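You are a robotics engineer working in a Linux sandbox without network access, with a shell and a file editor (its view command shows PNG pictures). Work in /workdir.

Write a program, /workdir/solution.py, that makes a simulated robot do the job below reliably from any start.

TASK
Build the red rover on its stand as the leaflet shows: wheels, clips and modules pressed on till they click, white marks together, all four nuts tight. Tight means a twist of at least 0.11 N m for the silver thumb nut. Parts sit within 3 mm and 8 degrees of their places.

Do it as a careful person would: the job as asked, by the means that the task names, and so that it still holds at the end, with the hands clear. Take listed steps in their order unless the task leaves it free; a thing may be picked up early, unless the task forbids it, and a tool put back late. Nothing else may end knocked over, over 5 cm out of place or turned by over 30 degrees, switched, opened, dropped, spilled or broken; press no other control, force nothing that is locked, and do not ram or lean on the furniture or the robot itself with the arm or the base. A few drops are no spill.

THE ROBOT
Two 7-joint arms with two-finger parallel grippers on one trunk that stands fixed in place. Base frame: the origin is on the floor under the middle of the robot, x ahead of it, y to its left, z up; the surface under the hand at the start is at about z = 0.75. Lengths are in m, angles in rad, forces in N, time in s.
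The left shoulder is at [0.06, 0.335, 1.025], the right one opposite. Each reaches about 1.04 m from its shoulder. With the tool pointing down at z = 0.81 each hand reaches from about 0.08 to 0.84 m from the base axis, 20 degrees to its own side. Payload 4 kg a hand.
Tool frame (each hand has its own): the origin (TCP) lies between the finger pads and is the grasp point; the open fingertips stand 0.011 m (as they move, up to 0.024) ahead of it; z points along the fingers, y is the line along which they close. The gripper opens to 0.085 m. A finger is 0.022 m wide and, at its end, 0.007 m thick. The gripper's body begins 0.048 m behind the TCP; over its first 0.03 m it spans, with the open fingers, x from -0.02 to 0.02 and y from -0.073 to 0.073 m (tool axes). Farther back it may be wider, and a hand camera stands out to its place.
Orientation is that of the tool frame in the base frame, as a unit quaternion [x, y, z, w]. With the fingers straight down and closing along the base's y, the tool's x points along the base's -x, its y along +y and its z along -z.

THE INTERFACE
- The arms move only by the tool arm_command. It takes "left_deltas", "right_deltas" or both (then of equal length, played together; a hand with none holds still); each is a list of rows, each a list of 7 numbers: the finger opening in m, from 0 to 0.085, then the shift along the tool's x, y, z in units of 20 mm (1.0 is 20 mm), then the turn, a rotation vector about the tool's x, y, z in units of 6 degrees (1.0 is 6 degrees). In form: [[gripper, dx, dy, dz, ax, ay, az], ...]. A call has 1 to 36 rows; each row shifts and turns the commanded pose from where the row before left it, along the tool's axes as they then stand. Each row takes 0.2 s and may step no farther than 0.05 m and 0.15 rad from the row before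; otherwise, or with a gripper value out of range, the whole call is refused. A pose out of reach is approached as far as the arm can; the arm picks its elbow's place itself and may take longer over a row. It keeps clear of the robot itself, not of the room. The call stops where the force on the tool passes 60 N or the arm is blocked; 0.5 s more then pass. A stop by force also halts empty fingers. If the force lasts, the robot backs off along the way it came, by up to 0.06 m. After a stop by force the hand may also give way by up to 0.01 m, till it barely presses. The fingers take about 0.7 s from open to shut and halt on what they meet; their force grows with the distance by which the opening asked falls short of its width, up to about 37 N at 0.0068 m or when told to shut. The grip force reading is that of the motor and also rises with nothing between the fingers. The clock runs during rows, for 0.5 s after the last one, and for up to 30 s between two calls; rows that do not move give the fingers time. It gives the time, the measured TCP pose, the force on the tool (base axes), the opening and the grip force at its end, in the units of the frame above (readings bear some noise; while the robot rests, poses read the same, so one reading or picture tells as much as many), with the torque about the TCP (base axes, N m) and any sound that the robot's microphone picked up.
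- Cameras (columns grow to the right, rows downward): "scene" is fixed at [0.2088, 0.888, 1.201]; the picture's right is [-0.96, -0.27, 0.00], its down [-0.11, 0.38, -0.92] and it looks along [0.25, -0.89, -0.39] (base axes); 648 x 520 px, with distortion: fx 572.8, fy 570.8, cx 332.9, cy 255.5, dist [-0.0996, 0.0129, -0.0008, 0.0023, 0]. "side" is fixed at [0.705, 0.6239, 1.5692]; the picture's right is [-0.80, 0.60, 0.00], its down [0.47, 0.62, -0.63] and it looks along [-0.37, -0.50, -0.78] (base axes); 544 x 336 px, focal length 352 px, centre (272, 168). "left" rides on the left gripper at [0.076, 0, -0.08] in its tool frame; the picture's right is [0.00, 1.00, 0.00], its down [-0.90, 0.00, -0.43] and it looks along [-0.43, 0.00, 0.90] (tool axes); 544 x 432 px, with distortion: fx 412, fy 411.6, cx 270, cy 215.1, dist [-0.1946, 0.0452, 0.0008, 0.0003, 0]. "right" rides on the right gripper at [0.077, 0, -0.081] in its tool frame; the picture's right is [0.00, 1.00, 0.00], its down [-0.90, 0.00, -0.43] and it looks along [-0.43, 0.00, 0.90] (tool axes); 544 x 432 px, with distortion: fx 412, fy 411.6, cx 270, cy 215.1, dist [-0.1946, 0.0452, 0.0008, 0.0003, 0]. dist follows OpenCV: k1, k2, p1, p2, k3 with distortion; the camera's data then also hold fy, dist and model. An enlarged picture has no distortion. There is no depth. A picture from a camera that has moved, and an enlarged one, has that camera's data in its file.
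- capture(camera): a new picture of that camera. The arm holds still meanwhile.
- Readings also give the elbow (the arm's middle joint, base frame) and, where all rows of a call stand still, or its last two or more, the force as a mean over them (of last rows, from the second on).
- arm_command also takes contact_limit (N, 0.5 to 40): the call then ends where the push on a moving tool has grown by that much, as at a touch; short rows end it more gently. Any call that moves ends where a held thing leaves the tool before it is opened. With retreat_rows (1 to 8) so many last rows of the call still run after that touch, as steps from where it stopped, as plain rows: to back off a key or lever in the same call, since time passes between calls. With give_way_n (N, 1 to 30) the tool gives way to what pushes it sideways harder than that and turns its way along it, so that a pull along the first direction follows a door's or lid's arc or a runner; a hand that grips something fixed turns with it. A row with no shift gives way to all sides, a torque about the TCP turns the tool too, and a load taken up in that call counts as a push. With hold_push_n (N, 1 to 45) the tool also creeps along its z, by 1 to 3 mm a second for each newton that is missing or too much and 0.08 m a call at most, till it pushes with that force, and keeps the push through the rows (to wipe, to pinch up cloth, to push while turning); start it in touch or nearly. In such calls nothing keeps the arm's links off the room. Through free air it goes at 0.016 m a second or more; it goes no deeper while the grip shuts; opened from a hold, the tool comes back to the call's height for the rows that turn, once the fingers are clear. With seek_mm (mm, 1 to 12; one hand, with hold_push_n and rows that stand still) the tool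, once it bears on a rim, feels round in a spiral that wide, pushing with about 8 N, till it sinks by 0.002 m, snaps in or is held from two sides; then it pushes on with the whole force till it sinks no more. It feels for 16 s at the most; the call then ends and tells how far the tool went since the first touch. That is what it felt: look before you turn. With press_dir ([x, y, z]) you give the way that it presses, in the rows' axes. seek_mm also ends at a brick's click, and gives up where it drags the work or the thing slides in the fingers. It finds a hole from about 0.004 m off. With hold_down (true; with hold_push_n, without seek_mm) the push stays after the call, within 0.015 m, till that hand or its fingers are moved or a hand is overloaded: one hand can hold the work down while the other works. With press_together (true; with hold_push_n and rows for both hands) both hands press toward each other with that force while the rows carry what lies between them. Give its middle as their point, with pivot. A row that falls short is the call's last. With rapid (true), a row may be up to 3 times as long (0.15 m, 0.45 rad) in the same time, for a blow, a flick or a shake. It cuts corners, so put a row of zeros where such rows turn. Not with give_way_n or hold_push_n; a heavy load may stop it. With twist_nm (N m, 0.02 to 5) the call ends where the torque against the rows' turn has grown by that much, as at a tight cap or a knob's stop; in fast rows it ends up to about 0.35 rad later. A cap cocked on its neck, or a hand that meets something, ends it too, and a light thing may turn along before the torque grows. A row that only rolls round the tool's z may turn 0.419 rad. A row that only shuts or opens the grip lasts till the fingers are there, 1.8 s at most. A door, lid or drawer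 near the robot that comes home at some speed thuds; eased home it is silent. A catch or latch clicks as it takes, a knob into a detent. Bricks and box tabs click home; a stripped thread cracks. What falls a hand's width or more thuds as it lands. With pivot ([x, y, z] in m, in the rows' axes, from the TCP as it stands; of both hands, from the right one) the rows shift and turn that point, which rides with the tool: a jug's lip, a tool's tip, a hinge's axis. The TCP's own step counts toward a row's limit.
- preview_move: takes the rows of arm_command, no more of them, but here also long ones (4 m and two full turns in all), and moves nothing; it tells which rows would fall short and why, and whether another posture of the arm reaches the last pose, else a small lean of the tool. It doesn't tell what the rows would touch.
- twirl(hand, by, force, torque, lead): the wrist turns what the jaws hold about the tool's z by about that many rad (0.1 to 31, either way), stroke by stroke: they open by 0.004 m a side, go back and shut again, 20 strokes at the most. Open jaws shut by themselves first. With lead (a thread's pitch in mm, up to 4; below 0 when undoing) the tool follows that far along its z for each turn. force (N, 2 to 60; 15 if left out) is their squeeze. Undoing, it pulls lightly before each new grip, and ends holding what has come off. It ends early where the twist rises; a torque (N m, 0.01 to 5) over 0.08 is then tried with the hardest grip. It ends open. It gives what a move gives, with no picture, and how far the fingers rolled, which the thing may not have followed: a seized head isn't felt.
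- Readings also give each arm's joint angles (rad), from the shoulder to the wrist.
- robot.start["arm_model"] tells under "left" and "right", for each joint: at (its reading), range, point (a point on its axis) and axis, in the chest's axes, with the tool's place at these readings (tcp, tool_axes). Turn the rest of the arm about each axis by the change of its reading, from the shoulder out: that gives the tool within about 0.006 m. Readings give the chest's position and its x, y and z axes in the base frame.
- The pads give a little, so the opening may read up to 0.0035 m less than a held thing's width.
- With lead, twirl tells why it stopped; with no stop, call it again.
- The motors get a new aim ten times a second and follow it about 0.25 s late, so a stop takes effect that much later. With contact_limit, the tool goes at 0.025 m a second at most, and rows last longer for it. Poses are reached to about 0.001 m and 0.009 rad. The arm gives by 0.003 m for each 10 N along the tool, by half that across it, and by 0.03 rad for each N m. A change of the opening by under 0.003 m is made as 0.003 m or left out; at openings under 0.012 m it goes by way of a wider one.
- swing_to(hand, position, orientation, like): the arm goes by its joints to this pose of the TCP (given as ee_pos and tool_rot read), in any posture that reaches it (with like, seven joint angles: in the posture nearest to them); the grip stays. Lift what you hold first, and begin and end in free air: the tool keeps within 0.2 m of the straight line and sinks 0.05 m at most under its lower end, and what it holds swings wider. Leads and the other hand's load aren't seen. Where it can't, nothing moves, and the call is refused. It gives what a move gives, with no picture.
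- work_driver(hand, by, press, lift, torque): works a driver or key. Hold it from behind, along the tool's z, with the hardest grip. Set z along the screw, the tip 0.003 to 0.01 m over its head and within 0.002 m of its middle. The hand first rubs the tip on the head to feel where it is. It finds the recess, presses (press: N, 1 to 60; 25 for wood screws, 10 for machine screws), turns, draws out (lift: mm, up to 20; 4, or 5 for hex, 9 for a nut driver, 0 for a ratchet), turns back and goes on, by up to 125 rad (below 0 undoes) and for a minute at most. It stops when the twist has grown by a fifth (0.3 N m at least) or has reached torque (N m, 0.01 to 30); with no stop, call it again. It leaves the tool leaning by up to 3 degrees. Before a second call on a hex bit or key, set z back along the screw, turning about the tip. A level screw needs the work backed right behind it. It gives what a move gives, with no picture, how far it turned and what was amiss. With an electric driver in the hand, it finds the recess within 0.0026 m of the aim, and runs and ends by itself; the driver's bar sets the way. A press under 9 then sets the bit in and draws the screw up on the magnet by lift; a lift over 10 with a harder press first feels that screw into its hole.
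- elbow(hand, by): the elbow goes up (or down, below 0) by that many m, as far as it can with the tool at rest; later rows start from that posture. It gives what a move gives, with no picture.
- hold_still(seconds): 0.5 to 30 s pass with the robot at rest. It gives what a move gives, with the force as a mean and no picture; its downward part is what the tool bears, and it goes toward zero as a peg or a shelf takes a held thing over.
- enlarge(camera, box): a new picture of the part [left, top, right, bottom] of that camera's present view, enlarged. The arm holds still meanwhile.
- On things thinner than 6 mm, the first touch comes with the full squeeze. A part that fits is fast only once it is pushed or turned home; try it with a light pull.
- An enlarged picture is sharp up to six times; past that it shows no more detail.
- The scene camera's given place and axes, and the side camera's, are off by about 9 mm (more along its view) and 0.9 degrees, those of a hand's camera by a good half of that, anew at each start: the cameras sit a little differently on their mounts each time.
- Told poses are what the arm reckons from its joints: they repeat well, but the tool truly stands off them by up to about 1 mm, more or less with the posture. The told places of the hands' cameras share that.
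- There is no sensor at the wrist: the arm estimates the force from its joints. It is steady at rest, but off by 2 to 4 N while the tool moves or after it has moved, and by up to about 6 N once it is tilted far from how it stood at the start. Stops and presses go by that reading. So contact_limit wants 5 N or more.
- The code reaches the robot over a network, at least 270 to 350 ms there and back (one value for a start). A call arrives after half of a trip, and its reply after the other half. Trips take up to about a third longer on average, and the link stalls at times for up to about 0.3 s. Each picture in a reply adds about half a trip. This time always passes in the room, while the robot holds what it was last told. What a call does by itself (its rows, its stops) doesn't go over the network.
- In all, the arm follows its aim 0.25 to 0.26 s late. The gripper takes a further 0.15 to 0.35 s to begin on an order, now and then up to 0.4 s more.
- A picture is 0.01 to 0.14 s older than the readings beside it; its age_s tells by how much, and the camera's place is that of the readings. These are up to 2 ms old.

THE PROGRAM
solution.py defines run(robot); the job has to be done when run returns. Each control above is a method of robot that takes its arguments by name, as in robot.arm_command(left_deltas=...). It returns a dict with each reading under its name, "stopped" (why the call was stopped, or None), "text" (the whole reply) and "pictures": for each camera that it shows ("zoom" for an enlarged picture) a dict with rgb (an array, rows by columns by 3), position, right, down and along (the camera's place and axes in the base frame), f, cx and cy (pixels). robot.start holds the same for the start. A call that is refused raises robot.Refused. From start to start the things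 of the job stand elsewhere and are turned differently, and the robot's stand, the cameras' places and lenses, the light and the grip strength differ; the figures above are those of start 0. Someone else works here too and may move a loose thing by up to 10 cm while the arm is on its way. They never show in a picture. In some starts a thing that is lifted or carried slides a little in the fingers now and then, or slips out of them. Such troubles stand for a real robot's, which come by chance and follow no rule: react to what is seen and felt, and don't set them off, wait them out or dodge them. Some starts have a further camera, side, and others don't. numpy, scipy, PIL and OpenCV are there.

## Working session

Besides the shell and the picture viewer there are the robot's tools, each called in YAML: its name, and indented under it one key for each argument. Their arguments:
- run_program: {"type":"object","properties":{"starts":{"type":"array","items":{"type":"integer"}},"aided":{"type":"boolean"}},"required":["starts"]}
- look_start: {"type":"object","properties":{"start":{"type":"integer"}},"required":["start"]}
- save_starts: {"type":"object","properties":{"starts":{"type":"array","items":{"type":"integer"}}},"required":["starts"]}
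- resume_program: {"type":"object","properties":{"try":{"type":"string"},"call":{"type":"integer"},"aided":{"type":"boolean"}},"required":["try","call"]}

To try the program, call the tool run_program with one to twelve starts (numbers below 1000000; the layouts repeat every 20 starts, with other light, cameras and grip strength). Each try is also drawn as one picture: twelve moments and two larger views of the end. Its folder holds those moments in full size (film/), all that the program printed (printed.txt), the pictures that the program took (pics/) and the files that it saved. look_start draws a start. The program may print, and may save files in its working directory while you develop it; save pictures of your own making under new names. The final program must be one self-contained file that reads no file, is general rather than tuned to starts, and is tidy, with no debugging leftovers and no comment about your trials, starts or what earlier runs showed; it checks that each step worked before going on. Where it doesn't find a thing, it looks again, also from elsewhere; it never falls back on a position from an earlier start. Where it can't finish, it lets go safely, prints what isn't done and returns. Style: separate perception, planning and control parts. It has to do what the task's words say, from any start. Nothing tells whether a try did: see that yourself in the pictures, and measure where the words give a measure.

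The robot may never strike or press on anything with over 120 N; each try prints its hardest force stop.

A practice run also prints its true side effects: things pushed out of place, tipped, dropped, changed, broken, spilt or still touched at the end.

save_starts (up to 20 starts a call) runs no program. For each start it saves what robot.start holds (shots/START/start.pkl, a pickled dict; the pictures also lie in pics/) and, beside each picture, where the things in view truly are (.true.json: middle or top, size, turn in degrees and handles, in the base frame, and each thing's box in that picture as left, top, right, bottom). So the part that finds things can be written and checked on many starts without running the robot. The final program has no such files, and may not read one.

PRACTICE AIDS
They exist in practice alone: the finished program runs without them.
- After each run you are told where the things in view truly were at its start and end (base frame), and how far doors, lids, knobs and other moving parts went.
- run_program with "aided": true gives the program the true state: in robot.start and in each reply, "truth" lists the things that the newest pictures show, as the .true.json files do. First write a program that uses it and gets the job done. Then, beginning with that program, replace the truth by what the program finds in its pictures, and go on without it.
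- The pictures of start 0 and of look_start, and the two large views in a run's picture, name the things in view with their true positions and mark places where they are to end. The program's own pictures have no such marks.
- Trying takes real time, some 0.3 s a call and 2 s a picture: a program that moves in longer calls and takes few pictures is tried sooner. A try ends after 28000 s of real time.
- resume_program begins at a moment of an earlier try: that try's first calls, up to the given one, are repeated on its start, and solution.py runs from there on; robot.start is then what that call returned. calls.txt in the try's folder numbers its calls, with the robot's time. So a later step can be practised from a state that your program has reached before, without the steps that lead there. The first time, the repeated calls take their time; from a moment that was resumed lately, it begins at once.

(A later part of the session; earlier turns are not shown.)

```bash
cd /workdir; cat src/d_search.py
```

```text
from c_vision import *


# ======================================================================================
# Perception: finding things on the bench
# ======================================================================================

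LEVEL_FIT = spread([0.01, 0.01, 0.3 * MM], [0.003, 0.003, 0.3])
TILTED_FIT = spread([0.01, 0.01, 0.005], [0.2, 0.2, 0.3])
BELIEVED = 0.3


@dataclass(eq=False)
class Part:
    kind: Kind
    T: np.ndarray = None
    seat: Seat = None
    held: bool = False
    last_seen: np.ndarray = None
    failed_grips: list = field(default_factory=list)

    @property
    def middle(self):
        return apply(self.T, self.kind.solid.middle)

    def lose(self):
        self.last_seen, self.T = self.middle, None

    def take(self):
        self.lose()
        self.held = True

    def put(self, T):
        self.T, self.held = T, False

    def grudges(self, grips):
        """An extra cost for the grips that are like those which have failed on this part."""
        return sum(1.5 * ((grips.poses[:, :3, :3] * failed[:3, :3]).sum((1, 2)) > 2.9) for failed in self.failed_grips)


class Bench:
    """What is known to stand on the bench, and where."""

    def __init__(self, chassis):
        self.chassis = self.tray = chassis
        self.leaflet = None
        self.parts = [Part(kind) for kind, count in KIT.items() for _ in range(count)]

    def ground(self, points):
        """The height of the tray's floor or the bench under these points."""
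        local = np.abs(apply(inv(self.tray), points)[..., :2])
        return self.tray[2, 3] + MM * np.where((local < np.array(TRAY_HALF) * MM).all(-1), TRAY_LEVEL, BENCH_LEVEL)

    def fixtures(self):
        return [(CHASSIS, self.chassis), *((solid, self.tray) for solid in TRAY),
                *([] if self.leaflet is None else [(LEAFLET, self.leaflet)]),
                *((part.kind.solid, part.T) for part in self.parts if part.seat)]

    def loose(self, but=None):
        return [part for part in self.parts if part.T is not None and not part.seat and part is not but]

    def things(self, but=None):
        """All solids but the given part's, as (solid, pose) pairs."""
        everything = self.fixtures() + [(part.kind.solid, part.T) for part in self.loose()]
        return [(solid, T) for solid, T in everything if but is None or T is not but.T]

    def filling(self, seat):
        return next((part for part in self.parts if part.seat is seat), None)

    def place_of(self, seat):
        """The pose that a part is to have in this seat."""
        base = self.filling(seat.on).T @ inv(seat.on.T) if seat.on else self.chassis
        return base @ seat.T

    def lattice(self, step):
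        """Points on the ground all over the place where parts may lie."""
        xs, ys = np.arange(-0.35 + step / 2, 0.19, step), np.arange(-0.595 + step / 2, 0.595, step)
        points = apply(self.tray, np.stack(np.meshgrid(xs, ys, 0, indexing="ij"), -1)[:, :, 0])
        points[..., 2] = self.ground(points)
        return points

    def lies_level(self, kind, T):
        """The pose laid flat on the ground, if nothing is near that could prop the part up; else None."""
        rest = min(kind.rests, key=lambda rest: kind.tipped(T, rest))
        up = min((rest @ twin for twin in kind.twins), key=lambda R: -R[2, :3] @ T[2, :3])[2, :3]
        if not kind.fold and abs(up[2]) < 0.99:
            up = np.r_[unit(T[2, :2] + 1e-9) * np.linalg.norm(up[:2]), up[2]]
        R = Rotation.align_vectors([Z], [T[:3, :3] @ up])[0].as_matrix() @ T[:3, :3]
        middle = apply(T, kind.solid.middle)
        flat = pose(middle - R @ kind.solid.middle, R)
        flat[2, 3] += self.ground(middle) - apply(flat, kind.solid.vertices)[:, 2].min()
        lifted = shifted(flat, 0.5 * MM * Z)
        propped = any(clearance(kind.solid, lifted, solid, where, MM) < 0.5 * MM for solid, where in self.fixtures())
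        return None if propped or kind.tipped(T, rest) > 0.2 or abs(flat[2, 3] - T[2, 3]) > 0.005 else flat


def paint_map(views, paint, points, others=()):
    """The mean share of a paint at each point, over the views that show the point."""
    flat = points.reshape(-1, 3)
    total, count = np.zeros((2, len(flat)), np.float32)
    for view in views:
        pixels = view.project(flat)
        shown = np.flatnonzero(view.inside(pixels))
        share = view.paints[paint][tuple(np.round(pixels[shown]).astype(int).T[::-1])] / 255
        painted = share > 0.1
        seen = np.ones(len(shown), bool)
        seen[painted] = ~view.hidden(flat[shown[painted]], others, slack=-0.02)
        total[shown] += share * seen
        count[shown] += 1
    return (total / np.maximum(count, 1)).reshape(points.shape[:-1])


def peaks(scores, apart, least, most):
    """Indices of the highest local maxima that lie so many cells apart."""
    scores = scores.astype(np.float32)
    tops = np.argwhere((scores >= cv2.dilate(scores, np.ones((2 * apart + 1,) * 2))) & (scores > least))
    return [tuple(top) for top in tops[np.argsort(-scores[tuple(tops.T)])][:most]]


def best_views(views, solid, T, others, most):
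    """The views that show a solid at about this place largest and with the least in the way."""
    middle = apply(T, solid.middle)
    probes = middle + min(solid.radius, 0.05) * np.array([0 * X, X, -X, Y, -Y])
    near = [view for view in views if view.inside(view.project(probes)).sum() >= 3]
    worths = [view.shows(probes, others).mean() ** 3 * view.scale(middle) * unit(view.eye - middle)[2] for view in near]
    return [near[i] for i in np.argsort(worths)[::-1][:most] if worths[i] > 0.15 * max(worths)]


def sweep(solid, T, view, offsets):
    """How well a view bears out a solid at each of these level offsets from T."""
    outline = outline_of(solid, T, view, most=70)
    if len(outline.points) < 12:
        return np.zeros(offsets.shape[:-1])
    level = offsets[..., :2].astype(np.float32)

    def slopes(points):
        return np.stack([view.project(points + 5e-3 * axis) - view.project(points - 5e-3 * axis) for axis in (X, Y)]) / 1e-2

    middle = apply(T, solid.middle)
    drift = (view.project(middle + offsets) - view.project(middle) + 0.5).astype(np.float32)

    def gather(maps, layers, world):
        pixels, skew = view.project(world).astype(np.float32), (slopes(world) - slopes(middle[None])).astype(np.float32)
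        u, v = (np.clip((level @ skew[..., k] + pixels[:, k] + drift[..., k, None]).astype(np.int32), 0, view.size[k] - 1)
                for k in (0, 1))
        return maps.ravel()[(layers * view.size[1] + v) * view.size[0] + u] * np.float32(1 / 255)

    world, _, normals = outline.project(T, view)
    bins = np.round(np.arctan2(normals[:, 1], normals[:, 0]) / math.pi * EDGE_BINS).astype(int) % EDGE_BINS
    scores = gather(view.edge_maps, bins, world) @ (outline.weights / outline.weights.sum())
    points, paints, _ = face_points(solid, T, view, across=7)
    if len(points):
        scores = scores * (0.25 + 0.75 * gather(view.paints, paints, apply(T, points)).mean(-1))
    return scores


def guesses(solid, poses, views, radius, pixel):
    """Slide each pose over the level, as far as `radius`: (score, pose) at the best places."""
    line = np.arange(-math.ceil(radius / pixel), math.ceil(radius / pixel) + 1) * pixel
    offsets = np.stack(np.meshgrid(line, line, 0), -1)[:, :, 0]
    found = []
    for T in poses:
        scores = np.mean([sweep(solid, T, view.coarse(T[:3, 3], pixel), offsets) for view in views], 0)
        found += [(scores[at], shifted(T, offsets[at])) for at in peaks(scores, 4, 0.05, 3)]
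    return found


def distinct(found, solid, most):
    """The best of the (score, pose) pairs that are not much alike."""
    kept = []
    for score, T in sorted(found, key=lambda pair: -pair[0]):
        corners = apply(T, [solid.low, solid.high])
        if all(np.abs(corners - apply(other, [solid.low, solid.high])).max() > 0.3 * solid.radius for _, other in kept):
            kept.append((score, T))
            if len(kept) == most:
                break
    return kept


def red_spot(views):
    """Roughly where the red chassis stands: the reddest patch of its size on the bench."""
    step = 0.005
    points = np.stack(np.meshgrid(np.arange(0.15, 0.9, step), np.arange(-0.6, 0.6, step), 0.78, indexing="ij"), -1)[:, :, 0]
    shares = paint_map(views, RED, points)
    scores = cv2.GaussianBlur(shares, (0, 0), 0.045 / step) - cv2.GaussianBlur(shares, (0, 0), 0.12 / step)
    return points[np.unravel_index(scores.argmax(), scores.shape)]


def find_chassis(view, middle):
    poses = [pose(middle, rot(yaw * Z)) for yaw in np.arange(0, 360, 6) * DEG]
    fits = [fit_pose(CHASSIS, T, [view], spread(0.02, [0.01, 0.01, 0.2]), 0.008)
            for _, T in distinct(guesses(CHASSIS, poses, [view], 0.07, 0.003), CHASSIS, 4)]
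    return max(((support(CHASSIS, T, view)[0], T) for T in fits), key=lambda pair: pair[0], default=(0, None))


def find_leaflet(views, bench):
    """The leaflet's pose: it stands behind the tray and faces the robot."""
    foot = bench.tray @ pose([-0.2, 0, BENCH_LEVEL * MM])
    views = best_views(views, LEAFLET_SHEET, foot, (), 5)
    poses = [foot @ pose([0, y, 0], rot(yaw * Z)) for yaw in np.arange(-16, 17, 2) * DEG for y in (-0.12, 0, 0.12)]
    fits = [fit_pose(LEAFLET_SHEET, T, views, LEVEL_FIT, 0.012)
            for _, T in distinct(guesses(LEAFLET_SHEET, poses, views[:2], 0.07, 0.005), LEAFLET_SHEET, 3)]
    return max(((joint_support(LEAFLET_SHEET, T, views), T) for T in fits), key=lambda pair: pair[0], default=(0, None))


def settle(kind, T, views, bench, others, reach):
    """Fit a part that lies about at T to the views: (support, pose)."""
    flat = bench.lies_level(kind, T)
    fits = [] if flat is None else [fit_pose(kind.solid, flat, views, LEVEL_FIT, reach, others, most=200)]
    if flat is None or bench.lies_level(kind, fits[0]) is None:
        free = fit_pose(kind.solid, T, views, TILTED_FIT, reach, others, most=200)
        fits.append(fit_pose(kind.solid, free, views, TILTED_FIT, reach / 2, others, most=200))
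    return max(((joint_support(kind.solid, T, views, others), T) for T in fits), key=lambda pair: pair[0])


def likely_spots(kind, views, bench, others, centre, radius):
    """Points on the ground where a part of this kind may lie, and how far round them to look."""
    if kind.paint in HUES:
        step, reach = 0.004, 0.018
        points = bench.lattice(step)
        shares = paint_map(views, kind.paint, points + (0.026 if kind is DECK else 0.014) * Z, others)
        shares = cv2.GaussianBlur(shares, (0, 0), min(kind.solid.radius, 0.035) / 4 / step)
        spots = [points[at] for at in peaks(shares, 4, 0.04, 10)]
    else:
        reach = 0.036
        spots = bench.lattice(0.07).reshape(-1, 3)
    return [spot for spot in spots if np.linalg.norm((spot - centre)[:2]) < radius + reach], reach


def overlaps(solid, T, other, where):
    """Whether two placed solids would have to be in the same place."""
    middle = apply(inv(where) @ T, [solid.middle])
    return (clearance(solid, T, other, where, MM) < -2 * MM or other.distance(middle)[0] < 0
            or np.linalg.norm(middle - other.middle) < 0.8 * (solid.high - solid.low).min())


def find_parts(kind, count, views, bench, centre=None, radius=1.0, any_rest=False):
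    """Up to `count` parts of a kind, other than those already known: (support, pose) pairs."""
    solid, others = kind.solid, bench.things()
    tall = [(other, T) for other, T in others if other not in TRAY]
    pixel = max(solid.radius / (30 if kind is DECK else 16), 1.2 * MM)
    rests = kind.rests if any_rest else kind.rests[:len(kind.ups)]
    poses = [T for rest in rests for T in kind.turns_of(rest, min(15 * DEG, 3.2 * pixel / solid.radius))]
    spots, reach = likely_spots(kind, views, bench, tall, bench.tray[:3, 3] if centre is None else centre, radius)
    found = []
    for spot in spots:
        spot = spot + (0.008 * Z if kind is DECK else 0)
        seeing = best_views(views, solid, shifted(poses[0], spot), tall, 2 if len(poses) > 4 else 4)
        if seeing:
            found += distinct(guesses(solid, [shifted(T, spot) for T in poses], seeing, reach, pixel), solid, 5)
    fits = []
    for _, T in distinct(found, solid, 6 + 3 * count):
        seeing = best_views(views, solid, T, tall, 4)
        if seeing:
            fits.append(settle(kind, T, seeing, bench, tall, 2.5 * pixel))
    kept = []
    for score, T in sorted(fits, key=lambda pair: -pair[0]):
        taken = tall + [(solid, other) for _, other in kept]
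        if len(kept) < count and not any(overlaps(solid, T, other, where) for other, where in taken):
            kept.append((score, T))
    return kept


def sight(kind, T, view, bench, others):
    """Fit a part that should lie at T to a close picture: (support, pose)."""
    flat = bench.lies_level(kind, T)
    prior = spread(1.5 * MM, 0.06) if flat is None else spread([3 * MM, 3 * MM, 0.5 * MM], [0.003, 0.003, 0.1])
    T = fit_pose(kind.solid, T if flat is None else flat, [view], prior, 3 * MM, others)
    return support(kind.solid, T, view, others)[0], T


def sight_held(kind, T, view, tool):
    """Fit a part in the fingers, between which it can only slide and turn: (support, pose)."""
    prior = spread([4 * MM, 0.5 * MM, 4 * MM], [0.015, 0.15, 0.015], tool[:3, :3])
    T = fit_pose(kind.solid, T, [view], prior, 2.5 * MM)
    return support(kind.solid, T, view)[0], T


def seen_seat(seat, goal, view, bench, in_hand):
    """The goal of a part, shifted to where this picture shows its seat to be."""
    base = bench.filling(seat.on) if seat.on else None
    solid, T = (base.kind.solid, base.T) if base else (CHASSIS, bench.chassis)
    others = [(other, where) for other, where in bench.things() if where is not T or other is not solid] + in_hand
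    nominal = min((bench.place_of(seat) @ twin for twin in seat.kind.twins), key=lambda twin: gap_between(twin, goal)[1])
    fitted = fit_pose(solid, goal @ inv(nominal) @ T, [view], spread(0.8 * MM, 0.003), 2 * MM, others, most=600)
    return fitted @ inv(T) @ nominal
```

```bash
cd /workdir; cat src/e_kinematics.py src/f_grips.py
```

```text
from d_search import *


# ======================================================================================
# Planning: reach and routes
# ======================================================================================

DOWN = np.diag([-1.0, 1.0, -1.0])
ROW_SHIFT, ROW_TURN = 0.04, 0.13


def upright_tool(yaw, tilt=0.0):
    """Fingers down, leaning by `tilt` the way that the hand's camera looks, which is `yaw`."""
    return rot(yaw * Z) @ rot(-tilt * Y) @ DOWN


def backed_off(T, distance):
    return shifted(T, -distance * T[:3, 2])


def straight(A, B, shift=ROW_SHIFT, angle=ROW_TURN):
    """Poses from A (left out) to B."""
    twist = twist_between(A, B)
    count = max(1, math.ceil(np.linalg.norm(twist[:3]) / shift), math.ceil(np.linalg.norm(twist[3:]) / angle))
    return [nudged(A, twist * (i + 1) / count) for i in range(count)]


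class Chain:
    """The kinematics of one arm, worked for many postures at once."""

    EASY = np.array([0, 0.5, 0, 1.4, 0, 1.2, 0])
    SWIVEL, ROLL = 2, 6

    def __init__(self, model, chest):
        self.at, self.limits = np.array(model["at"]), np.array(model["range"])
        self.limits[3, 0], self.limits[5, 0] = 0.25, 0.1
        self.points = apply(chest, model["point"])
        self.axes = np.array([unit(chest[:3, :3] @ axis) for axis in model["axis"]])
        self.skews = np.array([np.cross(np.eye(3), axis) for axis in self.axes])
        u, _, vt = np.linalg.svd(np.transpose(model["tool_axes"]))
        self.tool = chest @ pose(model["tcp"], u @ vt)

    def forward(self, q):
        """Tool poses, and a point and the axis of each joint."""
        angles = (np.atleast_2d(q) - self.at)[..., None, None]
        turns = np.eye(3) + np.sin(angles) * self.skews + (1 - np.cos(angles)) * (self.skews @ self.skews)
        R, t = np.eye(3), np.zeros(3)
        points, axes = np.empty((2, len(angles), 7, 3))
        for j in range(7):
            points[:, j], axes[:, j] = R @ self.points[j] + t, R @ self.axes[j]
            R = R @ turns[:, j]
            t = points[:, j] - R @ self.points[j]
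        T = np.tile(np.eye(4), (len(angles), 1, 1))
        T[:, :3, :3], T[:, :3, 3] = R @ self.tool[:3, :3], R @ self.tool[:3, 3] + t
        return T, points, axes

    def solve(self, goals):
        """Elbow-up postures for these tool poses, and their strain (inf where out of reach)."""
        goals = np.reshape(goals, (-1, 4, 4))
        q = np.tile(self.EASY, (len(goals), 1))
        for _ in range(22):
            T, points, axes = self.forward(q)
            error = np.c_[goals[:, :3, 3] - T[:, :3, 3], 0.3 * cross(T[:, :3, 2], goals[:, :3, 2])]
            swings = axes - (axes * T[:, None, :3, 2]).sum(2, keepdims=True) * T[:, None, :3, 2]
            J = np.concatenate([cross(axes, T[:, None, :3, 3] - points), 0.3 * swings], 2)
            J[:, [self.SWIVEL, self.ROLL]] = 0
            step = np.linalg.solve(J @ J.transpose(0, 2, 1) + 2e-4 * np.eye(7), J @ error[..., None])[..., 0]
            q = np.clip(q + step / np.maximum(1, np.abs(step).max(1) / 0.45)[:, None], *self.limits.T)
        T, points, axes = self.forward(q)
        q[:, self.ROLL] = np.arctan2((cross(T[:, :3, 0], goals[:, :3, 0]) * axes[:, self.ROLL]).sum(1),
                                     (T[:, :3, 0] * goals[:, :3, 0]).sum(1))
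        room = np.minimum(q - self.limits[:, 0], self.limits[:, 1] - q)
        ahead, across = points[:, 5, 0], -np.sign(self.points[0, 1]) * points[:, 5, 1]
        strain = (ramp(room, 0.55, 0.1) ** 2).sum(1) + ramp(ahead, 0.22, 0.14) + ramp(across, 0.1, 0.36)
        usable = (np.linalg.norm(error, axis=1) < 0.002) & (room.min(1) > 0.1) & (ahead > 0.14) & (across < 0.36)
        return q, np.where(usable, strain, np.inf)

    def sweep(self, q_from, q_to):
        """Tool poses on the way by the joints from one posture to another."""
        change = q_to - q_from
        count = 2 + int(np.abs(change) @ [35, 35, 20, 28, 14, 18, 7])
        return self.forward(q_from + np.linspace(0, 1, count)[:, None] * change)[0]


@functools.lru_cache(200)
def stamp(solid, pose_bytes):
    """The first cell that a placed solid covers on a millimetre grid, and its heights from there on."""
    T = np.frombuffer(pose_bytes).reshape(4, 4)
    cells = apply(T, solid.vertices)[:, :2] / MM
    low, high = np.floor(cells.min(0)).astype(int), np.ceil(cells.max(0)).astype(int)
    return low, solid.tops(T, *(np.arange(a, b + 1) * MM for a, b in zip(low, high)))


class Relief:
    """The height of things on a millimetre grid, widened by each of several margins.

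    What clears the relief at some pose also clears it all the way straight up from there.
    """

    MARGINS = np.array([0, 1, 2, 4, 7, 12])
    KERNELS = [cv2.getStructuringElement(shape, (3, 3)) for shape in (cv2.MORPH_CROSS, cv2.MORPH_RECT)]

    def __init__(self, things, floor=-1.0):
        stamps = [stamp(solid, np.ascontiguousarray(T).tobytes()) for solid, T in things]
        border = self.MARGINS[-1] + 1
        self.corner = np.min([low for low, _ in stamps], 0) - border
        self.size = np.max([low + tops.shape for low, tops in stamps], 0) + border - self.corner
        heights = np.full(self.size, floor, np.float32)
        for low, tops in stamps:
            i, j = low - self.corner
            patch = heights[i:i + tops.shape[0], j:j + tops.shape[1]]
            np.maximum(patch, tops, out=patch)
        self.layers = [heights]
        for margin in range(1, border):
            heights = cv2.dilate(heights, self.KERNELS[margin % 2]) + np.float32(MM)
            if margin in self.MARGINS:
                self.layers.append(heights)

    def room(self, cloud, poses):
        """For each pose of a cloud of points, the widest margin that it keeps (mm); -1 if it keeps none."""
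        poses, cloud = np.float32(poses).reshape(-1, 4, 4), np.float32(cloud.T)
        rooms = np.full(len(poses), self.MARGINS[-1])
        for first in range(0, len(poses), 64):
            world = poses[first:first + 64, :3, :3] @ cloud + poses[first:first + 64, :3, 3:]
            i, j = (np.clip(world[:, k] * 1000 + np.float32(0.5 - self.corner[k]), 0, self.size[k] - 1).astype(np.int32)
                    for k in (0, 1))
            cells, z = (i * int(self.size[1]) + j).ravel(), world[:, 2].ravel()
            close = np.flatnonzero(z <= self.layers[-1].ravel()[cells])
            for layer, kept in zip(self.layers[::-1], [*self.MARGINS[-2::-1], -1]):
                close = close[z[close] <= layer.ravel()[cells[close]]]
                rooms[first + close // cloud.shape[1]] = kept
        return rooms

    def hand_room(self, opening, tools):
        """The same for the hand, whose body is given a wider berth than its fingers."""
        rooms = self.room(finger_cloud(round(opening / MM)), tools)
        left = rooms >= 0
        body = self.room(BODY_CLOUD, np.reshape(tools, (-1, 4, 4))[left])
        rooms[left] = np.minimum(rooms[left], np.where(body < self.MARGINS[-1], body - 3, body))
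        return rooms


@functools.cache
def finger_cloud(opening_mm):
    solid = fingers(opening_mm)
    fine = solid.skin(2.5 * MM)
    return np.vstack([solid.skin(6 * MM), fine[fine[:, 2] > solid.high[2] - 8 * MM]])


BODY_CLOUD = np.vstack([PALM.skin(10 * MM), WRIST.skin(22 * MM)])


def route(chain, A, q_from, B, relief, opening, load):
    """Poses, the first over A and the last over B, between which the arm can swing clear of everything."""
    lowest, q_here = min(A[2, 3], B[2, 3]), chain.solve(A)[0][0]
    options = itertools.product((0, 0.015, 0.03, 0.05, 0.075, 0.1, 0.14, 0.19, 0.25),
                                ((1, True), (2, True), (2, False), (4, True), (4, False)))
    for rise, (legs, direct) in sorted(options, key=lambda option: option[0] + 0.035 * option[1][0]):
        ends = np.array([shifted(T, max(0, lowest + rise - T[2, 3]) * Z) for T in (A, B)])
        (q_first, q_last), strain = chain.solve(ends)
        q_first = q_from + wrap(q_first - q_here)
        stops = chain.forward(np.linspace(q_first, q_last, legs + 1))[0]
        axes = slice(0 if direct else 2, 3)
        stops[:, axes, 3] = np.linspace(*ends[:, axes, 3], legs + 1)
        stops[[0, -1]] = ends
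        postures, strain = chain.solve(stops)
        postures[0] = q_first
        if not np.isfinite(strain[int(np.allclose(ends[0], A)):]).all():
            continue
        sweeps = [chain.sweep(a, b) for a, b in zip(postures, postures[1:])]
        if all(swept[:, 2, 3].min() > swept[[0, -1], 2, 3].min() - 0.04 and relief.hand_room(opening, swept).min() >= 12
               and (load is None or relief.room(load, swept).min() >= 12) for swept in sweeps):
            return list(stops)
    return None


def viewpoints(chain, target, distance, yaw, slant):
    """Reachable tool poses whose camera faces the target, those nearest to the wanted view first."""
    askew = math.acos(CAMERA_IN_TOOL[2, 2])
    poses, costs = [], []
    for swing, lean in itertools.product(np.arange(-180, 180, 15) * DEG, np.array([0, -12, 12, 24, 36]) * DEG):
        R = upright_tool(yaw + swing, slant + lean - askew)
        poses.append(pose(target - R @ (CAMERA_IN_TOOL[:3, 3] + distance * CAMERA_IN_TOOL[:3, 2]), R))
        costs.append(abs(swing) + 2 * abs(lean))
    costs = costs + chain.solve(poses)[1]
    return [poses[i] for i in np.argsort(costs) if np.isfinite(costs[i])]
from e_kinematics import *


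# ======================================================================================
# Planning: grips, and which part goes where next
# ======================================================================================

HOVER = 0.075
STEEPEST_TILT = 62 * DEG
APPROACH_GAPS = {6 * MM: 0.0, 3 * MM: 0.5}
RELEASE_GAPS = {4 * MM: 0.0, 2.5 * MM: 0.2}
TWIRL_GAPS = {4.5 * MM: 0.0}
RUN_UP = 4 * MM
GOOD_ENOUGH, DETOUR = 2.0, 2.5


def room_cost(rooms):
    return np.where(rooms < 1, np.inf, np.interp(rooms, [1, 2, 4, 7, 12], [1.5, 0.7, 0.25, 0.08, 0]))


class Grips:
    """Ways to hold a part: tool poses in its frame, the widths held and how poor each hold is.

    Grips of one family differ only in where the pads sit.
    """

    def __init__(self, poses, widths, costs, families):
        self.poses, self.widths, self.costs, self.families = map(np.array, (poses, widths, costs, families))

    @classmethod
    @functools.cache
    def of(cls, kind):
        rows = []
        for family, ((axis, *spans), angle) in enumerate(itertools.product(kind.faces, np.arange(0, 360, 15) * DEG)):
            closing, (u, v) = np.eye(3)[axis], np.delete(np.eye(3), axis, 0)
            ahead = math.cos(angle) * u + math.sin(angle) * v
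            width = np.ptp(spans[axis]) * MM
            for tip, cost in cls.pad_places(spans, closing, ahead, kind):
                for sign in (-1, 1):
                    R = np.c_[cross(sign * closing, ahead), sign * closing, ahead]
                    rows.append((pose(tip - fingertip(width) * ahead, R), width, cost, 2 * family + (sign > 0)))
        return cls(*zip(*rows))

    @staticmethod
    def pad_places(spans, closing, ahead, kind):
        """Where the middle of the fingertips may stand on a pair of faces, and how poor a hold that is."""
        lines = [np.linspace(*span, 1 if across else 15) * MM for span, across in zip(spans, closing)]
        middle, aside = np.mean(spans, 1) * MM, cross(closing, ahead)
        patch = np.stack(np.meshgrid(*lines), -1).reshape(-1, 3) - middle
        along, across = patch @ ahead, patch @ aside
        tips = np.arange(along.min() + 4 * MM, min(along.max() + 4 * MM, along.min() + 30 * MM), 2.5 * MM)
        reach = int(np.abs(across).max() / (5 * MM))
        places = np.array(list(itertools.product(tips, 4 * MM * np.arange(-reach, reach + 1))))
        inset = np.minimum(places[:, :1] - along, PAD_HALF_WIDTH - np.abs(across - places[:, 1:]))
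        covered = (inset > 0).sum(1) + 1e-9
        centres = (inset > 0) @ patch / covered[:, None]
        costs = (1.5 * ramp(inset.max(1), 7 * MM, 3 * MM) ** 2 + (1 - covered / covered.max()) ** 2
                 + 0.5 * (np.linalg.norm(centres * (1 - closing), axis=1) / 0.02) ** 2 + (places[:, 1] / 0.025) ** 2)
        return [(middle + tip * ahead + offset * aside, cost)
                for (tip, offset), cost, bite in zip(places, costs, inset.max(1)) if bite > 3.5 * MM and cost < 2.2]


class Holds:
    """How well each arm can hold a part at one pose by each grip; worked out on demand."""

    def __init__(self, kind, T, relief, chains, gaps, seat=None, grips=None):
        self.kind, self.relief, self.chains, self.gaps, self.seat = kind, relief, chains, gaps, seat
        self.grips = grips or Grips.of(kind)
        self.T, self.poses = T, T @ kind.twins
        self.tools = self.poses[:, None] @ self.grips.poses
        self.possible = (self.tools[..., 2, 2] < -math.cos(STEEPEST_TILT)) & (np.abs(self.tools[..., 2, 1]) < 0.6)
        self.screwed = seat is not None and seat.fixing == SCREWED
        if self.screwed:
            self.possible &= (self.grips.poses[:, 2, 2] < -0.99) & (np.hypot(*self.grips.poses[:, :2, 3].T) < 2 * MM)
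        self.pending = self.possible.copy()
        self.costs = np.full((len(chains), *self.possible.shape), np.inf)
        self.openings = np.zeros(self.possible.shape)

    def fit_costs(self, tools, width):
        """The cost of the tight places round the hand at these poses, and the best opening for each."""
        itself = Relief([(self.kind.solid, self.T)])
        rooms = self.relief.hand_room(width, tools)
        if self.seat is not None and self.seat.way[2] > -0.5:
            entries = tools.copy()
            entries[:, :3, 3] -= (self.T @ inv(self.seat.T))[:3, :3] @ self.seat.way * (self.seat.depth + RUN_UP)
            rooms = np.minimum(rooms, self.relief.hand_room(width, entries))
        costs, openings = np.full(len(tools), np.inf), np.zeros(len(tools))
        for gap, penalty in self.gaps.items():
            opening = min(FULLY_OPEN, width + 2 * gap)
            left = np.flatnonzero(room_cost(rooms) + penalty < costs)
            trial = room_cost(np.minimum(rooms[left], self.relief.hand_room(opening, tools[left]))) + penalty
            left, trial = left[trial < costs[left]], trial[trial < costs[left]]
            free = itself.hand_room(opening, tools[left]) >= 1
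            costs[left[free]], openings[left[free]] = trial[free], opening
        return costs, openings

    def best(self, wanted):
        """For each arm and each wanted grip, the least cost over the part's like turns."""
        for width in np.unique(self.grips.widths[(self.pending & wanted).any(0)]):
            chosen = self.pending & wanted & (self.grips.widths == width)
            fits = np.full(chosen.shape, np.inf)
            fits[chosen], self.openings[chosen] = self.fit_costs(self.tools[chosen], width)
            self.pending &= ~chosen
            if self.screwed:
                fits[:] = fits.max(0)
            chosen &= np.isfinite(fits)
            tools = self.tools[chosen]
            lean = 0.6 * (np.arccos(np.minimum(1, -tools[:, 2, 2])) / (45 * DEG)) ** 2 + 4 * tools[:, 2, 1] ** 2
            for costs, chain in zip(self.costs, self.chains):
                costs[chosen] = fits[chosen] + lean + self.strains(chain, chosen)
        return np.where(wanted, self.costs.min(1), np.inf)

    def strains(self, chain, chosen):
        """The arm's strain at and over the chosen holds; one of each family stands for the rest."""
        twins, grips = np.nonzero(chosen)
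        _, first, member = np.unique(np.c_[twins, self.grips.families[grips]], axis=0,
                                     return_index=True, return_inverse=True)
        tools = self.tools[twins[first], grips[first]]
        strain = chain.solve(tools)[1]
        tools[:, 2, 3] += HOVER
        within = np.isfinite(strain)
        strain[within] = np.maximum(strain[within], chain.solve(tools[within])[1])
        return strain[member.ravel()]

    def shortlist(self):
        """The few best usable grips of each family."""
        totals = self.best(self.possible.any(0)).min(0) + self.grips.costs
        listed = np.zeros(len(totals), bool)
        for family in np.unique(self.grips.families[np.isfinite(totals)]):
            members = np.flatnonzero((self.grips.families == family) & np.isfinite(totals))
            listed[members[np.argsort(totals[members])[:4]]] = True
        return listed


@dataclass(eq=False)
class Move:
    """One arm takes a part by one grip from `start` to `goal`, which is a seat or a free spot."""
    cost: float = math.inf
    part: Part = None
    hand: int = 0
    grip: np.ndarray = None
    width: float = 0.0
    openings: tuple = ()
    start: np.ndarray = None
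    goal: np.ndarray = None
    seat: Seat = None


def cheapest(moves):
    return min(moves, key=lambda move: move.cost, default=Move())


class Planner:
    def __init__(self, bench, chains):
        self.bench, self.chains = bench, chains

    def relief(self, things):
        return Relief([(TRAY_FLOOR, self.bench.tray), *things], self.bench.tray[2, 3] + BENCH_LEVEL * MM)

    def taking(self, part, T, relief):
        return Holds(part.kind, T, relief, self.chains, APPROACH_GAPS)

    def leaving(self, part, T, relief, seat=None, grips=None):
        gaps = TWIRL_GAPS if seat is not None and seat.fixing == SCREWED else RELEASE_GAPS
        return Holds(part.kind, T, relief, self.chains, gaps, seat, grips)

    @staticmethod
    def transfer(part, source, target, wanted=True):
        """The best move from one set of holds to another."""
        wanted = wanted & source.possible.any(0) & target.possible.any(0)
        totals = source.best(wanted) + source.grips.costs
        totals = totals + target.best(wanted & np.isfinite(totals).any(0)) + part.grudges(source.grips)
        hand, grip = np.unravel_index(totals.argmin(), totals.shape)
        a, b = (holds.costs[hand, :, grip].argmin() for holds in (source, target))
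        return Move(totals[hand, grip], part, hand, source.grips.poses[grip], source.grips.widths[grip],
                    (source.openings[a, grip], target.openings[b, grip]), source.poses[a], target.poses[b], target.seat)

    def free_spots(self, kind, relief):
        """Level places with room round them, the best first."""
        points = self.bench.lattice(0.01)
        local = apply(inv(self.bench.tray), points)
        cells = np.clip(np.round(points[..., :2] / MM).astype(int) - relief.corner, 0, relief.size - 1)
        free = ((relief.layers[-2][cells[..., 0], cells[..., 1]] < points[..., 2] + (relief.MARGINS[-2] + 1) * MM)
                & (local[..., 0] < BENCH_FRONT * MM - 0.03) & (np.abs(local[..., 1]) > 0.12))
        room = 0.01 * cv2.distanceTransform(np.pad(free, 1).astype(np.uint8), cv2.DIST_L2, 5)[1:-1, 1:-1]
        merit = np.minimum(room, 0.08) + 0.1 - 0.12 * np.linalg.norm(local[..., :2] * (1.5, 1), axis=-1)
        return [points[at] for at in peaks(merit * (room > kind.solid.radius + 0.005), 4, 0, 7)]

    def resting_poses(self, kind, spot):
        """Poses in which the part could be left at a spot, each with the cost of its unsteadiness."""
        for rest in kind.rests:
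            rolls = not kind.fold and abs(rest[2, 2]) < 0.99
            for T in kind.turns_of(rest, 30 * DEG):
                yield shifted(T, spot), 1.5 if rolls else 0.3 * (rest @ np.r_[kind.solid.middle, 1])[2] / 0.015

    def set_aside(self, part, source, relief, spot, onward):
        """The best move to a spot, counting what `onward` says that the rest of the way from there costs."""
        moves = []
        for T, unsteady in self.resting_poses(part.kind, spot):
            move = self.transfer(part, source, self.leaving(part, T, relief), source.shortlist)
            if move.cost < math.inf:
                move.cost += DETOUR + unsteady + onward(T)
                moves.append(move)
        return cheapest(moves)

    def staged(self, part, source, target, relief):
        """The first of two moves that bring the part to its seat."""
        best = Move()
        for spot in self.free_spots(part.kind, relief) if source.shortlist.any() and target.shortlist.any() else ():
            best = cheapest([best, self.set_aside(part, source, relief, spot, lambda T: self.transfer(
                part, self.taking(part, T, relief), target, target.shortlist).cost)])
            if best.cost < DETOUR + 2.5 * GOOD_ENOUGH:
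                break
        return best

    def righting(self, part, source, relief):
        """A move that brings an overturned part nearer to its usual way of lying."""
        def overturned(T):
            return part.kind.tipped(T, part.kind.rests[0])

        def onward(T):
            return overturned(T) if overturned(T) < overturned(part.T) - 30 * DEG else math.inf

        return cheapest(self.set_aside(part, source, relief, spot, onward) for spot in self.free_spots(part.kind, relief)[:3])

    def in_the_way(self, part, T, tools=(), opening=FULLY_OPEN):
        """The loose parts that hinder this part at T, or the hand at these poses."""
        near = [other for other in self.bench.loose(part) if np.linalg.norm(other.middle - T[:3, 3]) < 0.3]
        reliefs = [Relief([(other.kind.solid, other.T)]) for other in near]
        return [other for other, relief in zip(near, reliefs) if any(relief.hand_room(opening, tools) < 2)
                or relief.room(part.kind.solid.skin(4 * MM), T)[0] < 2]

    def seat_blockers(self, part, seat):
        goal = self.bench.place_of(seat)
        entry = shifted(goal, -self.bench.chassis[:3, :3] @ seat.way * (seat.depth + RUN_UP))
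        return self.in_the_way(part, goal) + self.in_the_way(part, entry)

    def toward(self, seats, surroundings):
        """The best move toward filling one of the seats, among the things that `surroundings` gives for a part."""
        best, tried = Move(), []
        for part in self.bench.loose():
            fitting = [seat for seat in seats if seat.kind is part.kind and not self.seat_blockers(part, seat)]
            if fitting:
                relief = self.relief([*surroundings(part), (LEAFLET_BERTH, self.bench.leaflet)])
                source = self.taking(part, part.T, relief)
            for seat in fitting:
                target = self.leaving(part, self.bench.place_of(seat), relief, seat)
                tried.append((part, source, target, relief))
                best = cheapest([best, self.transfer(part, source, target)])
                if best.cost < GOOD_ENOUGH:
                    return best
        for attempt in tried:
            if best.cost > DETOUR + 2.5 * GOOD_ENOUGH:
                best = cheapest([best, self.staged(*attempt)])
        if best.cost == math.inf:
            best = cheapest(self.righting(part, source, relief) for part, source, _, relief in tried)
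        return best

    def clearing(self, seats):
        """A move that takes away a loose part which hinders the filling of a seat."""
        blockers = [other for seat in seats for part in self.bench.loose() if part.kind is seat.kind
                    for other in self.seat_blockers(part, seat)]
        wish = self.toward(seats, lambda part: self.bench.fixtures())
        if wish.cost < math.inf:
            for T, opening in zip((wish.start, wish.goal), wish.openings):
                blockers += self.in_the_way(wish.part, T, [T @ wish.grip], opening)
        for other in dict.fromkeys(blockers):
            relief = self.relief([*self.bench.things(but=other), (LEAFLET_BERTH, self.bench.leaflet)])
            source = self.taking(other, other.T, relief)
            for spot in self.free_spots(other.kind, relief):
                if all(np.linalg.norm(spot - point) > 0.12 for point in (other.middle, self.bench.chassis[:3, 3])):
                    move = self.set_aside(other, source, relief, spot, lambda T: other.kind.tipped(T, other.T))
                    if move.cost < math.inf:
                        return move
        return Move()

    def next_move(self, seats):
        move = self.toward(seats, lambda part: self.bench.things(but=part))
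        return move if move.cost < math.inf else self.clearing(seats)
```

```bash
cd /workdir; cat src/g_arm.py src/h_scout.py src/i_builder.py
```

```text
from f_grips import *


# ======================================================================================
# Control: one arm and its camera
# ======================================================================================

class Setback(Exception):
    """A step did not go as planned."""


class Slipped(Setback):
    """The part has left the fingers."""


@dataclass
class Load:
    """A part in the fingers, its pose in the tool frame and the width by which it is held."""
    part: Part
    T: np.ndarray
    width: float


class Arm:
    LONGEST_CALL = 36

    def __init__(self, robot, side):
        self.robot, self.side = robot, side
        self.outward = Y if side == "left" else -Y
        start = robot.start
        self.chain = Chain(start["arm_model"][side], pose(start["chest position"], np.transpose(start["chest axes"])))
        self.correction, self.bias = np.eye(4), np.zeros(3)
        self.opening, self.load, self.parked = FULLY_OPEN, None, False
        self.note(start)

    def note(self, reply):
        """Take in the readings of a reply; returns why its call was stopped, or None."""
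        self.reply = reply
        self.T = pose(self.reading("ee_pos") + self.bias, Rotation.from_quat(self.reading("tool_rot")).as_matrix())
        self.q, self.width = self.reading("joint angles"), float(self.reading("grip_width"))
        if self.load and self.width < self.load.width - 6 * MM:
            raise Slipped(f"the {self.load.part.kind.name} has left the fingers")
        return reply["stopped"]

    def reading(self, name):
        return np.array(self.reply[f"{self.side}_{name}"])

    @property
    def span(self):
        """How far apart the fingers truly stand."""
        return self.load.width if self.load else min(self.width, FULLY_OPEN)

    def play(self, rows, **options):
        return self.note(self.robot.arm_command(**{f"{self.side}_deltas": rows}, **options))

    def move(self, *goals, **options):
        """Go straight through these poses; returns why it was stopped, or None."""
        path = [T for A, B in zip([self.T, *goals], goals) for T in straight(A, B)]
        steps = [inv(A) @ B for A, B in zip([self.T, *path], path)]
        rows = [[self.opening, *(step[:3, 3] / 0.02).tolist(), *(rotvec(step) / (6 * DEG)).tolist()] for step in steps]
        for first in range(0, len(rows), self.LONGEST_CALL):
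            if self.play(rows[first:first + self.LONGEST_CALL], **options):
                break
        return self.reply["stopped"]

    def rise(self, height):
        return self.move(shifted(self.T, height * Z))

    def stay(self, count=1, **options):
        return self.play([[self.opening, 0, 0, 0, 0, 0, 0]] * count, **options)

    def set_fingers(self, opening):
        if abs(opening - self.opening) > 1e-4:
            self.opening = float(opening)
            self.stay()

    def press(self, way, force, count, **options):
        """Push along a direction of the base frame with this force for so many rows."""
        return self.stay(count, hold_push_n=force, press_dir=(way @ self.T[:3, :3]).tolist(), **options)

    def swing(self, goal, posture, splits=2):
        """Go by the joints, in halves where the whole way is refused."""
        try:
            return self.note(self.robot.swing_to(
                hand=self.side, position=(goal[:3, 3] - self.bias).tolist(),
                orientation=Rotation.from_matrix(goal[:3, :3]).as_quat().tolist(), like=posture.tolist()))
        except self.robot.Refused as refusal:
            if not splits:
                raise Setback(f"the {self.side} arm cannot swing there: {refusal}")
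        halfway = (self.q + posture) / 2
        return (self.swing(shifted(self.chain.forward(halfway)[0][0], self.bias), halfway, splits - 1)
                or self.swing(goal, posture, splits - 1))

    def way_to(self, goal, relief):
        load = apply(self.load.T, self.load.part.kind.solid.skin(5 * MM)) if self.load else None
        return route(self.chain, self.T, self.q, goal, relief, self.span, load)

    def travel(self, goal, relief, stops=None):
        """Go to a pose over the top of everything."""
        stops = stops or self.way_to(goal, relief)
        if not stops:
            raise Setback(f"the {self.side} arm has no free way")
        self.parked = False
        stopped = ((not np.allclose(stops[0], self.T) and self.move(stops[0]))
                   or any(self.swing(stop, self.chain.solve(stop)[0][0]) for stop in stops[1:])
                   or (not np.allclose(stops[-1], goal) and self.move(goal)))
        if stopped:
            raise Setback(f"the {self.side} arm was stopped on its way: {self.reply['stopped']}")

    def capture(self):
        self.note(self.robot.hold_still(seconds=0.5))
        picture = self.robot.capture(camera=self.side)["pictures"][self.side]
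        self.T[:3, :3] = (View(picture).told @ inv(CAMERA_IN_TOOL))[:3, :3]
        blockers = [(fingers(round(self.span / MM)), self.T)]
        return View(picture, apply(self.T, CAMERA_IN_TOOL[:3, 3]), self.correction, blockers)
from g_arm import *


# ======================================================================================
# Control: looking round
# ======================================================================================

class Scout:
    """Moves the hands' cameras about and keeps the picture of the bench up to date."""

    CALIBRATION_VIEWS = {"right": ((0, 25), (-90, 25), (-180, 25), (-270, 65)),
                         "left": ((-90, 65), (0, 25), (-180, 25), (-270, 25))}
    SURVEY_VIEWS = [(-0.02, y, -180) for y in (0.1, 0.28, 0.44)] + [(0.11, y, 0) for y in (0.44, 0.28, 0.1)]
    UNSEEN = Solid([box((-400, 400), (-900, 900), (-100, 90), BARE), box((190, 400), (-900, 900), (0, 220), BARE)])

    def __init__(self, robot):
        self.robot = robot
        self.arms = [Arm(robot, side) for side in ("right", "left")]
        self.bench = self.planner = None
        self.centre = red_spot([View(picture) for picture in robot.start["pictures"].values()])

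    def relief(self):
        if self.planner is None:
            return Relief([(self.UNSEEN, pose(self.centre))], self.centre[2])
        return self.planner.relief(self.bench.things())

    def park(self, arm):
        if not arm.parked:
            yaw = -100 * DEG if arm.side == "left" else -170 * DEG
            arm.travel(pose([0.3, 0, 1.1] + 0.55 * arm.outward, upright_tool(yaw)), self.relief())
            arm.parked = True

    def make_way(self, arm):
        for other in self.arms:
            if other is not arm:
                self.park(other)

    def look_at(self, arm, point, distance, yaw, slant):
        """A picture of a point from about the wanted side; a list, as there may be no way to get one."""
        self.make_way(arm)
        arm.set_fingers(FULLY_OPEN)
        relief = self.relief()
        for goal in viewpoints(arm.chain, point, distance, yaw * DEG, slant * DEG)[:40]:
            way = relief.hand_room(FULLY_OPEN, goal)[0] >= 12 and arm.way_to(goal, relief)
            if way:
                arm.travel(goal, relief, way)
                return [arm.capture()]
        return []

    def calibrate_on_chassis(self, arm):
        """Find the chassis and, by it, the true seat of the hand's camera; returns the pictures."""
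        views, chassis = [], self.bench and self.bench.chassis
        for yaw, slant in self.CALIBRATION_VIEWS[arm.side]:
            views += self.look_at(arm, self.centre, 0.32, yaw, slant)
            if chassis is None and views:
                score, found = find_chassis(views[-1], self.centre)
                if score > BELIEVED:
                    chassis, self.centre = pose(found[:3, 3], rot(heading(found) * Z)), found[:3, 3]
        if chassis is None:
            raise Setback("the chassis was not found")
        pads = pad_view(views)
        mount = rough_mount(pads)
        for view in views:
            view.T = view.told @ mount
        chassis = fit_pose(CHASSIS, chassis, views, spread([0.02, 0.02, 0.01], [0.002, 0.002, 0.1]), 0.01)
        chassis, arm.correction = calibrate(views, pads, chassis, mount)
        if joint_support(CHASSIS, chassis, views) < BELIEVED:
            raise Setback(f"the {arm.side} camera could not be calibrated")
        self.bench = self.bench or Bench(chassis)
        offset = self.bench.chassis[:3, 3] - chassis[:3, 3]
        arm.bias, arm.T = arm.bias + offset, shifted(arm.T, offset)
        for view in views:
            view.T = shifted(view.T, offset)
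        return views

    def scan_side(self, arm):
        """Pictures of the half of the bench that lies on this arm's side."""
        return [view for ahead, aside, yaw in self.SURVEY_VIEWS for view in
                self.look_at(arm, self.centre + [ahead, 0, -0.025] + aside * arm.outward, 0.38, yaw, 20)]

    def survey(self):
        views = []
        for arm in self.arms:
            views += self.calibrate_on_chassis(arm) + self.scan_side(arm)
            if self.bench.leaflet is None:
                views += self.look_at(arm, self.centre + [0.22, -0.03, 0.08], 0.5, 0, 55)
                self.bench.leaflet = find_leaflet(views, self.bench)[1]
        self.planner = Planner(self.bench, [arm.chain for arm in self.arms])
        for kind in KIT:
            self.identify(kind, views)

    def identify(self, kind, views, **where):
        """Give the parts of this kind that have no place yet the places that the views bear out."""
        missing = [part for part in self.bench.parts if part.kind is kind and part.T is None and not part.held]
        if missing:
            for part, (score, T) in zip(missing, find_parts(kind, len(missing), views, self.bench, **where)):
                if score > BELIEVED:
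                    part.T = T

    def find_again(self, part, near):
        """Look for a part that is not where it was: first round the given point, then everywhere."""
        part.T, views = None, []
        point = np.r_[near[:2], self.bench.ground(near)]
        arm = self.arms[int(point[1] > (0.15 if self.arms[1].parked else -0.15))]
        for yaw in (0, -180):
            views += self.look_at(arm, point, 0.4, yaw, 15)
        for any_rest in (False, True):
            self.identify(part.kind, views, centre=point, radius=0.14, any_rest=any_rest)
        for arm in self.arms if part.T is None else ():
            views += self.scan_side(arm)
        for any_rest in (False, True):
            self.identify(part.kind, views, any_rest=any_rest)
from h_scout import *


# ======================================================================================
# Control: building the rover
# ======================================================================================

class Builder:
    TOUCH = 8
    PUSHES = (20, 32, 45)
    SETBACKS_ALLOWED = 10

    def __init__(self, robot):
        self.robot, self.scout = robot, Scout(robot)
        self.steps = leaflet_steps()

    @property
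    def bench(self):
        return self.scout.bench

    def open_seats(self, step):
        return [seat for seat in step if not (self.bench and self.bench.filling(seat))]

    def build(self):
        if self.scout.planner is None:
            self.scout.survey()
        for step in self.steps:
            setbacks = 0
            while self.open_seats(step):
                try:
                    self.advance(self.open_seats(step))
                except Setback as setback:
                    setbacks += 1
                    print(f"Setback: {setback}")
                    self.free_hands()
                    if setbacks > self.SETBACKS_ALLOWED:
                        raise

    def advance(self, seats):
        """Make one move toward filling these seats."""
        for part in self.bench.parts:
            if part.T is None and any(seat.kind is part.kind for seat in seats):
                self.scout.find_again(part, self.scout.centre if part.last_seen is None else part.last_seen)
        move = self.scout.planner.next_move(seats)
        if move.cost == math.inf:
            raise Setback(f"no way was found to fit the {seats[0].kind.name}")
        arm = self.scout.arms[move.hand]
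        self.scout.make_way(arm)
        if self.pick(arm, move):
            self.place(arm, move)

    def pick(self, arm, move):
        """Take the part; False if it has turned out to lie otherwise than was planned for."""
        part, planned = move.part, move.start @ move.grip
        arm.set_fingers(FULLY_OPEN)
        arm.travel(shifted(planned, HOVER * Z), self.scout.relief())
        score, found = sight(part.kind, move.start, arm.capture(), self.bench, self.bench.things(but=part))
        if score < BELIEVED:
            part.lose()
            raise Setback(f"the {part.kind.name} is not where it was")
        part.T, tool = found, found @ move.grip
        shift, angle = gap_between(planned, tool)
        if shift > 3 * MM or angle > 5 * DEG:
            return False
        arm.set_fingers(move.openings[0])
        stopped = arm.move(shifted(tool, (HOVER - 0.02) * Z)) or arm.move(tool, contact_limit=self.TOUCH)
        if not stopped:
            arm.set_fingers(0)
        if stopped or not -4.5 * MM < arm.width - move.width < 2 * MM:
            part.failed_grips.append(move.grip)
            arm.set_fingers(move.openings[0])
            arm.rise(HOVER)
            raise Setback(f"the {part.kind.name} could not be gripped")
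        arm.load = Load(part, inv(arm.T) @ found, move.width)
        part.take()
        return True

    def place(self, arm, move):
        part, seat = move.part, move.seat
        way = -Z if seat is None else self.bench.chassis[:3, :3] @ seat.way
        run_in = -way * (RUN_UP + (seat.depth if seat else 0.006))
        goal = move.goal
        arm.travel(shifted(goal @ inv(arm.load.T), run_in + 0.035 * Z), self.scout.relief())
        for _ in range(2):
            view = arm.capture()
            self.check_load(arm, view)
            if seat:
                goal = seen_seat(seat, goal, view, self.bench, [(part.kind.solid, arm.T @ arm.load.T)])
            tool = goal @ inv(arm.load.T)
            entry = shifted(tool, run_in)
            shift, angle = gap_between(arm.T, entry)
            if shift > 0.7 * MM or angle > 0.008:
                arm.move(*([shifted(entry, 0.015 * Z)] if shift > 0.02 else []), entry)
        if seat:
            self.fit(arm, seat, tool, way)
        else:
            arm.move(shifted(tool, 1.5 * MM * way), contact_limit=6)
        self.release(arm, move.openings[1])
        if seat:
            self.inspect(arm, part, seat, goal)

    def check_load(self, arm, view):
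        """See how the part sits in the fingers."""
        score, T = sight_held(arm.load.part.kind, arm.T @ arm.load.T, view, arm.T)
        if score < BELIEVED:
            raise Setback(f"the {arm.load.part.kind.name} has shifted in the fingers")
        arm.load.T = inv(arm.T) @ T

    def fit(self, arm, seat, tool, way):
        """Bring the held part from just outside its seat into it, and fix it there."""
        def missing():
            return (tool[:3, 3] - arm.T[:3, 3]) @ way

        arm.move(shifted(tool, 1.5 * MM * way), contact_limit=10 if seat.fixing != SCREWED else 6)
        print("   missing %.1f" % (missing() / MM))
        if seat.fixing == PRESSED:
            for force in self.PUSHES:
                arm.press(way, force, 6)
                print("   pressed", force, "missing %.1f" % (missing() / MM))
                if "click" in arm.reply["text"]:
                    break
        elif seat.fixing == SCREWED:
            for _ in range(3):
                load, arm.load = arm.load, None
                arm.note(self.robot.twirl(hand=arm.side, by=31, force=15, torque=0.2, lead=1.0))
                print("   twirled, missing %.1f" % (missing() / MM))
                arm.load = load
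                if "twist" in arm.reply["text"]:
                    break

    def release(self, arm, opening):
        load, arm.load = arm.load, None
        load.part.put(arm.T @ load.T)
        arm.set_fingers(opening)
        arm.rise(HOVER)

    def inspect(self, arm, part, seat, goal):
        """Make sure by a picture that the part sits in its seat."""
        arm.set_fingers(FULLY_OPEN)
        view, others = arm.capture(), self.bench.things(but=part)
        T = fit_pose(part.kind.solid, goal, [view], spread(2 * MM, 0.05), 3 * MM, others)
        print("   inspect", support(part.kind.solid, T, view, others), twist_between(goal, T) * 1e3)
        part.T, part.seat = T if seat.kind in (DECK, MOTOR) else goal, seat
        part.T = min((part.T @ twin for twin in part.kind.twins), key=lambda T: gap_between(T, self.bench.place_of(seat))[1])

    def free_hands(self):
        """Put down whatever is still held."""
        for arm in self.scout.arms:
            if arm.load:
                raise SystemExit


def run(robot):
    builder = Builder(robot)
    builder.build()
    for arm in builder.scout.arms:
        builder.scout.park(arm)
```

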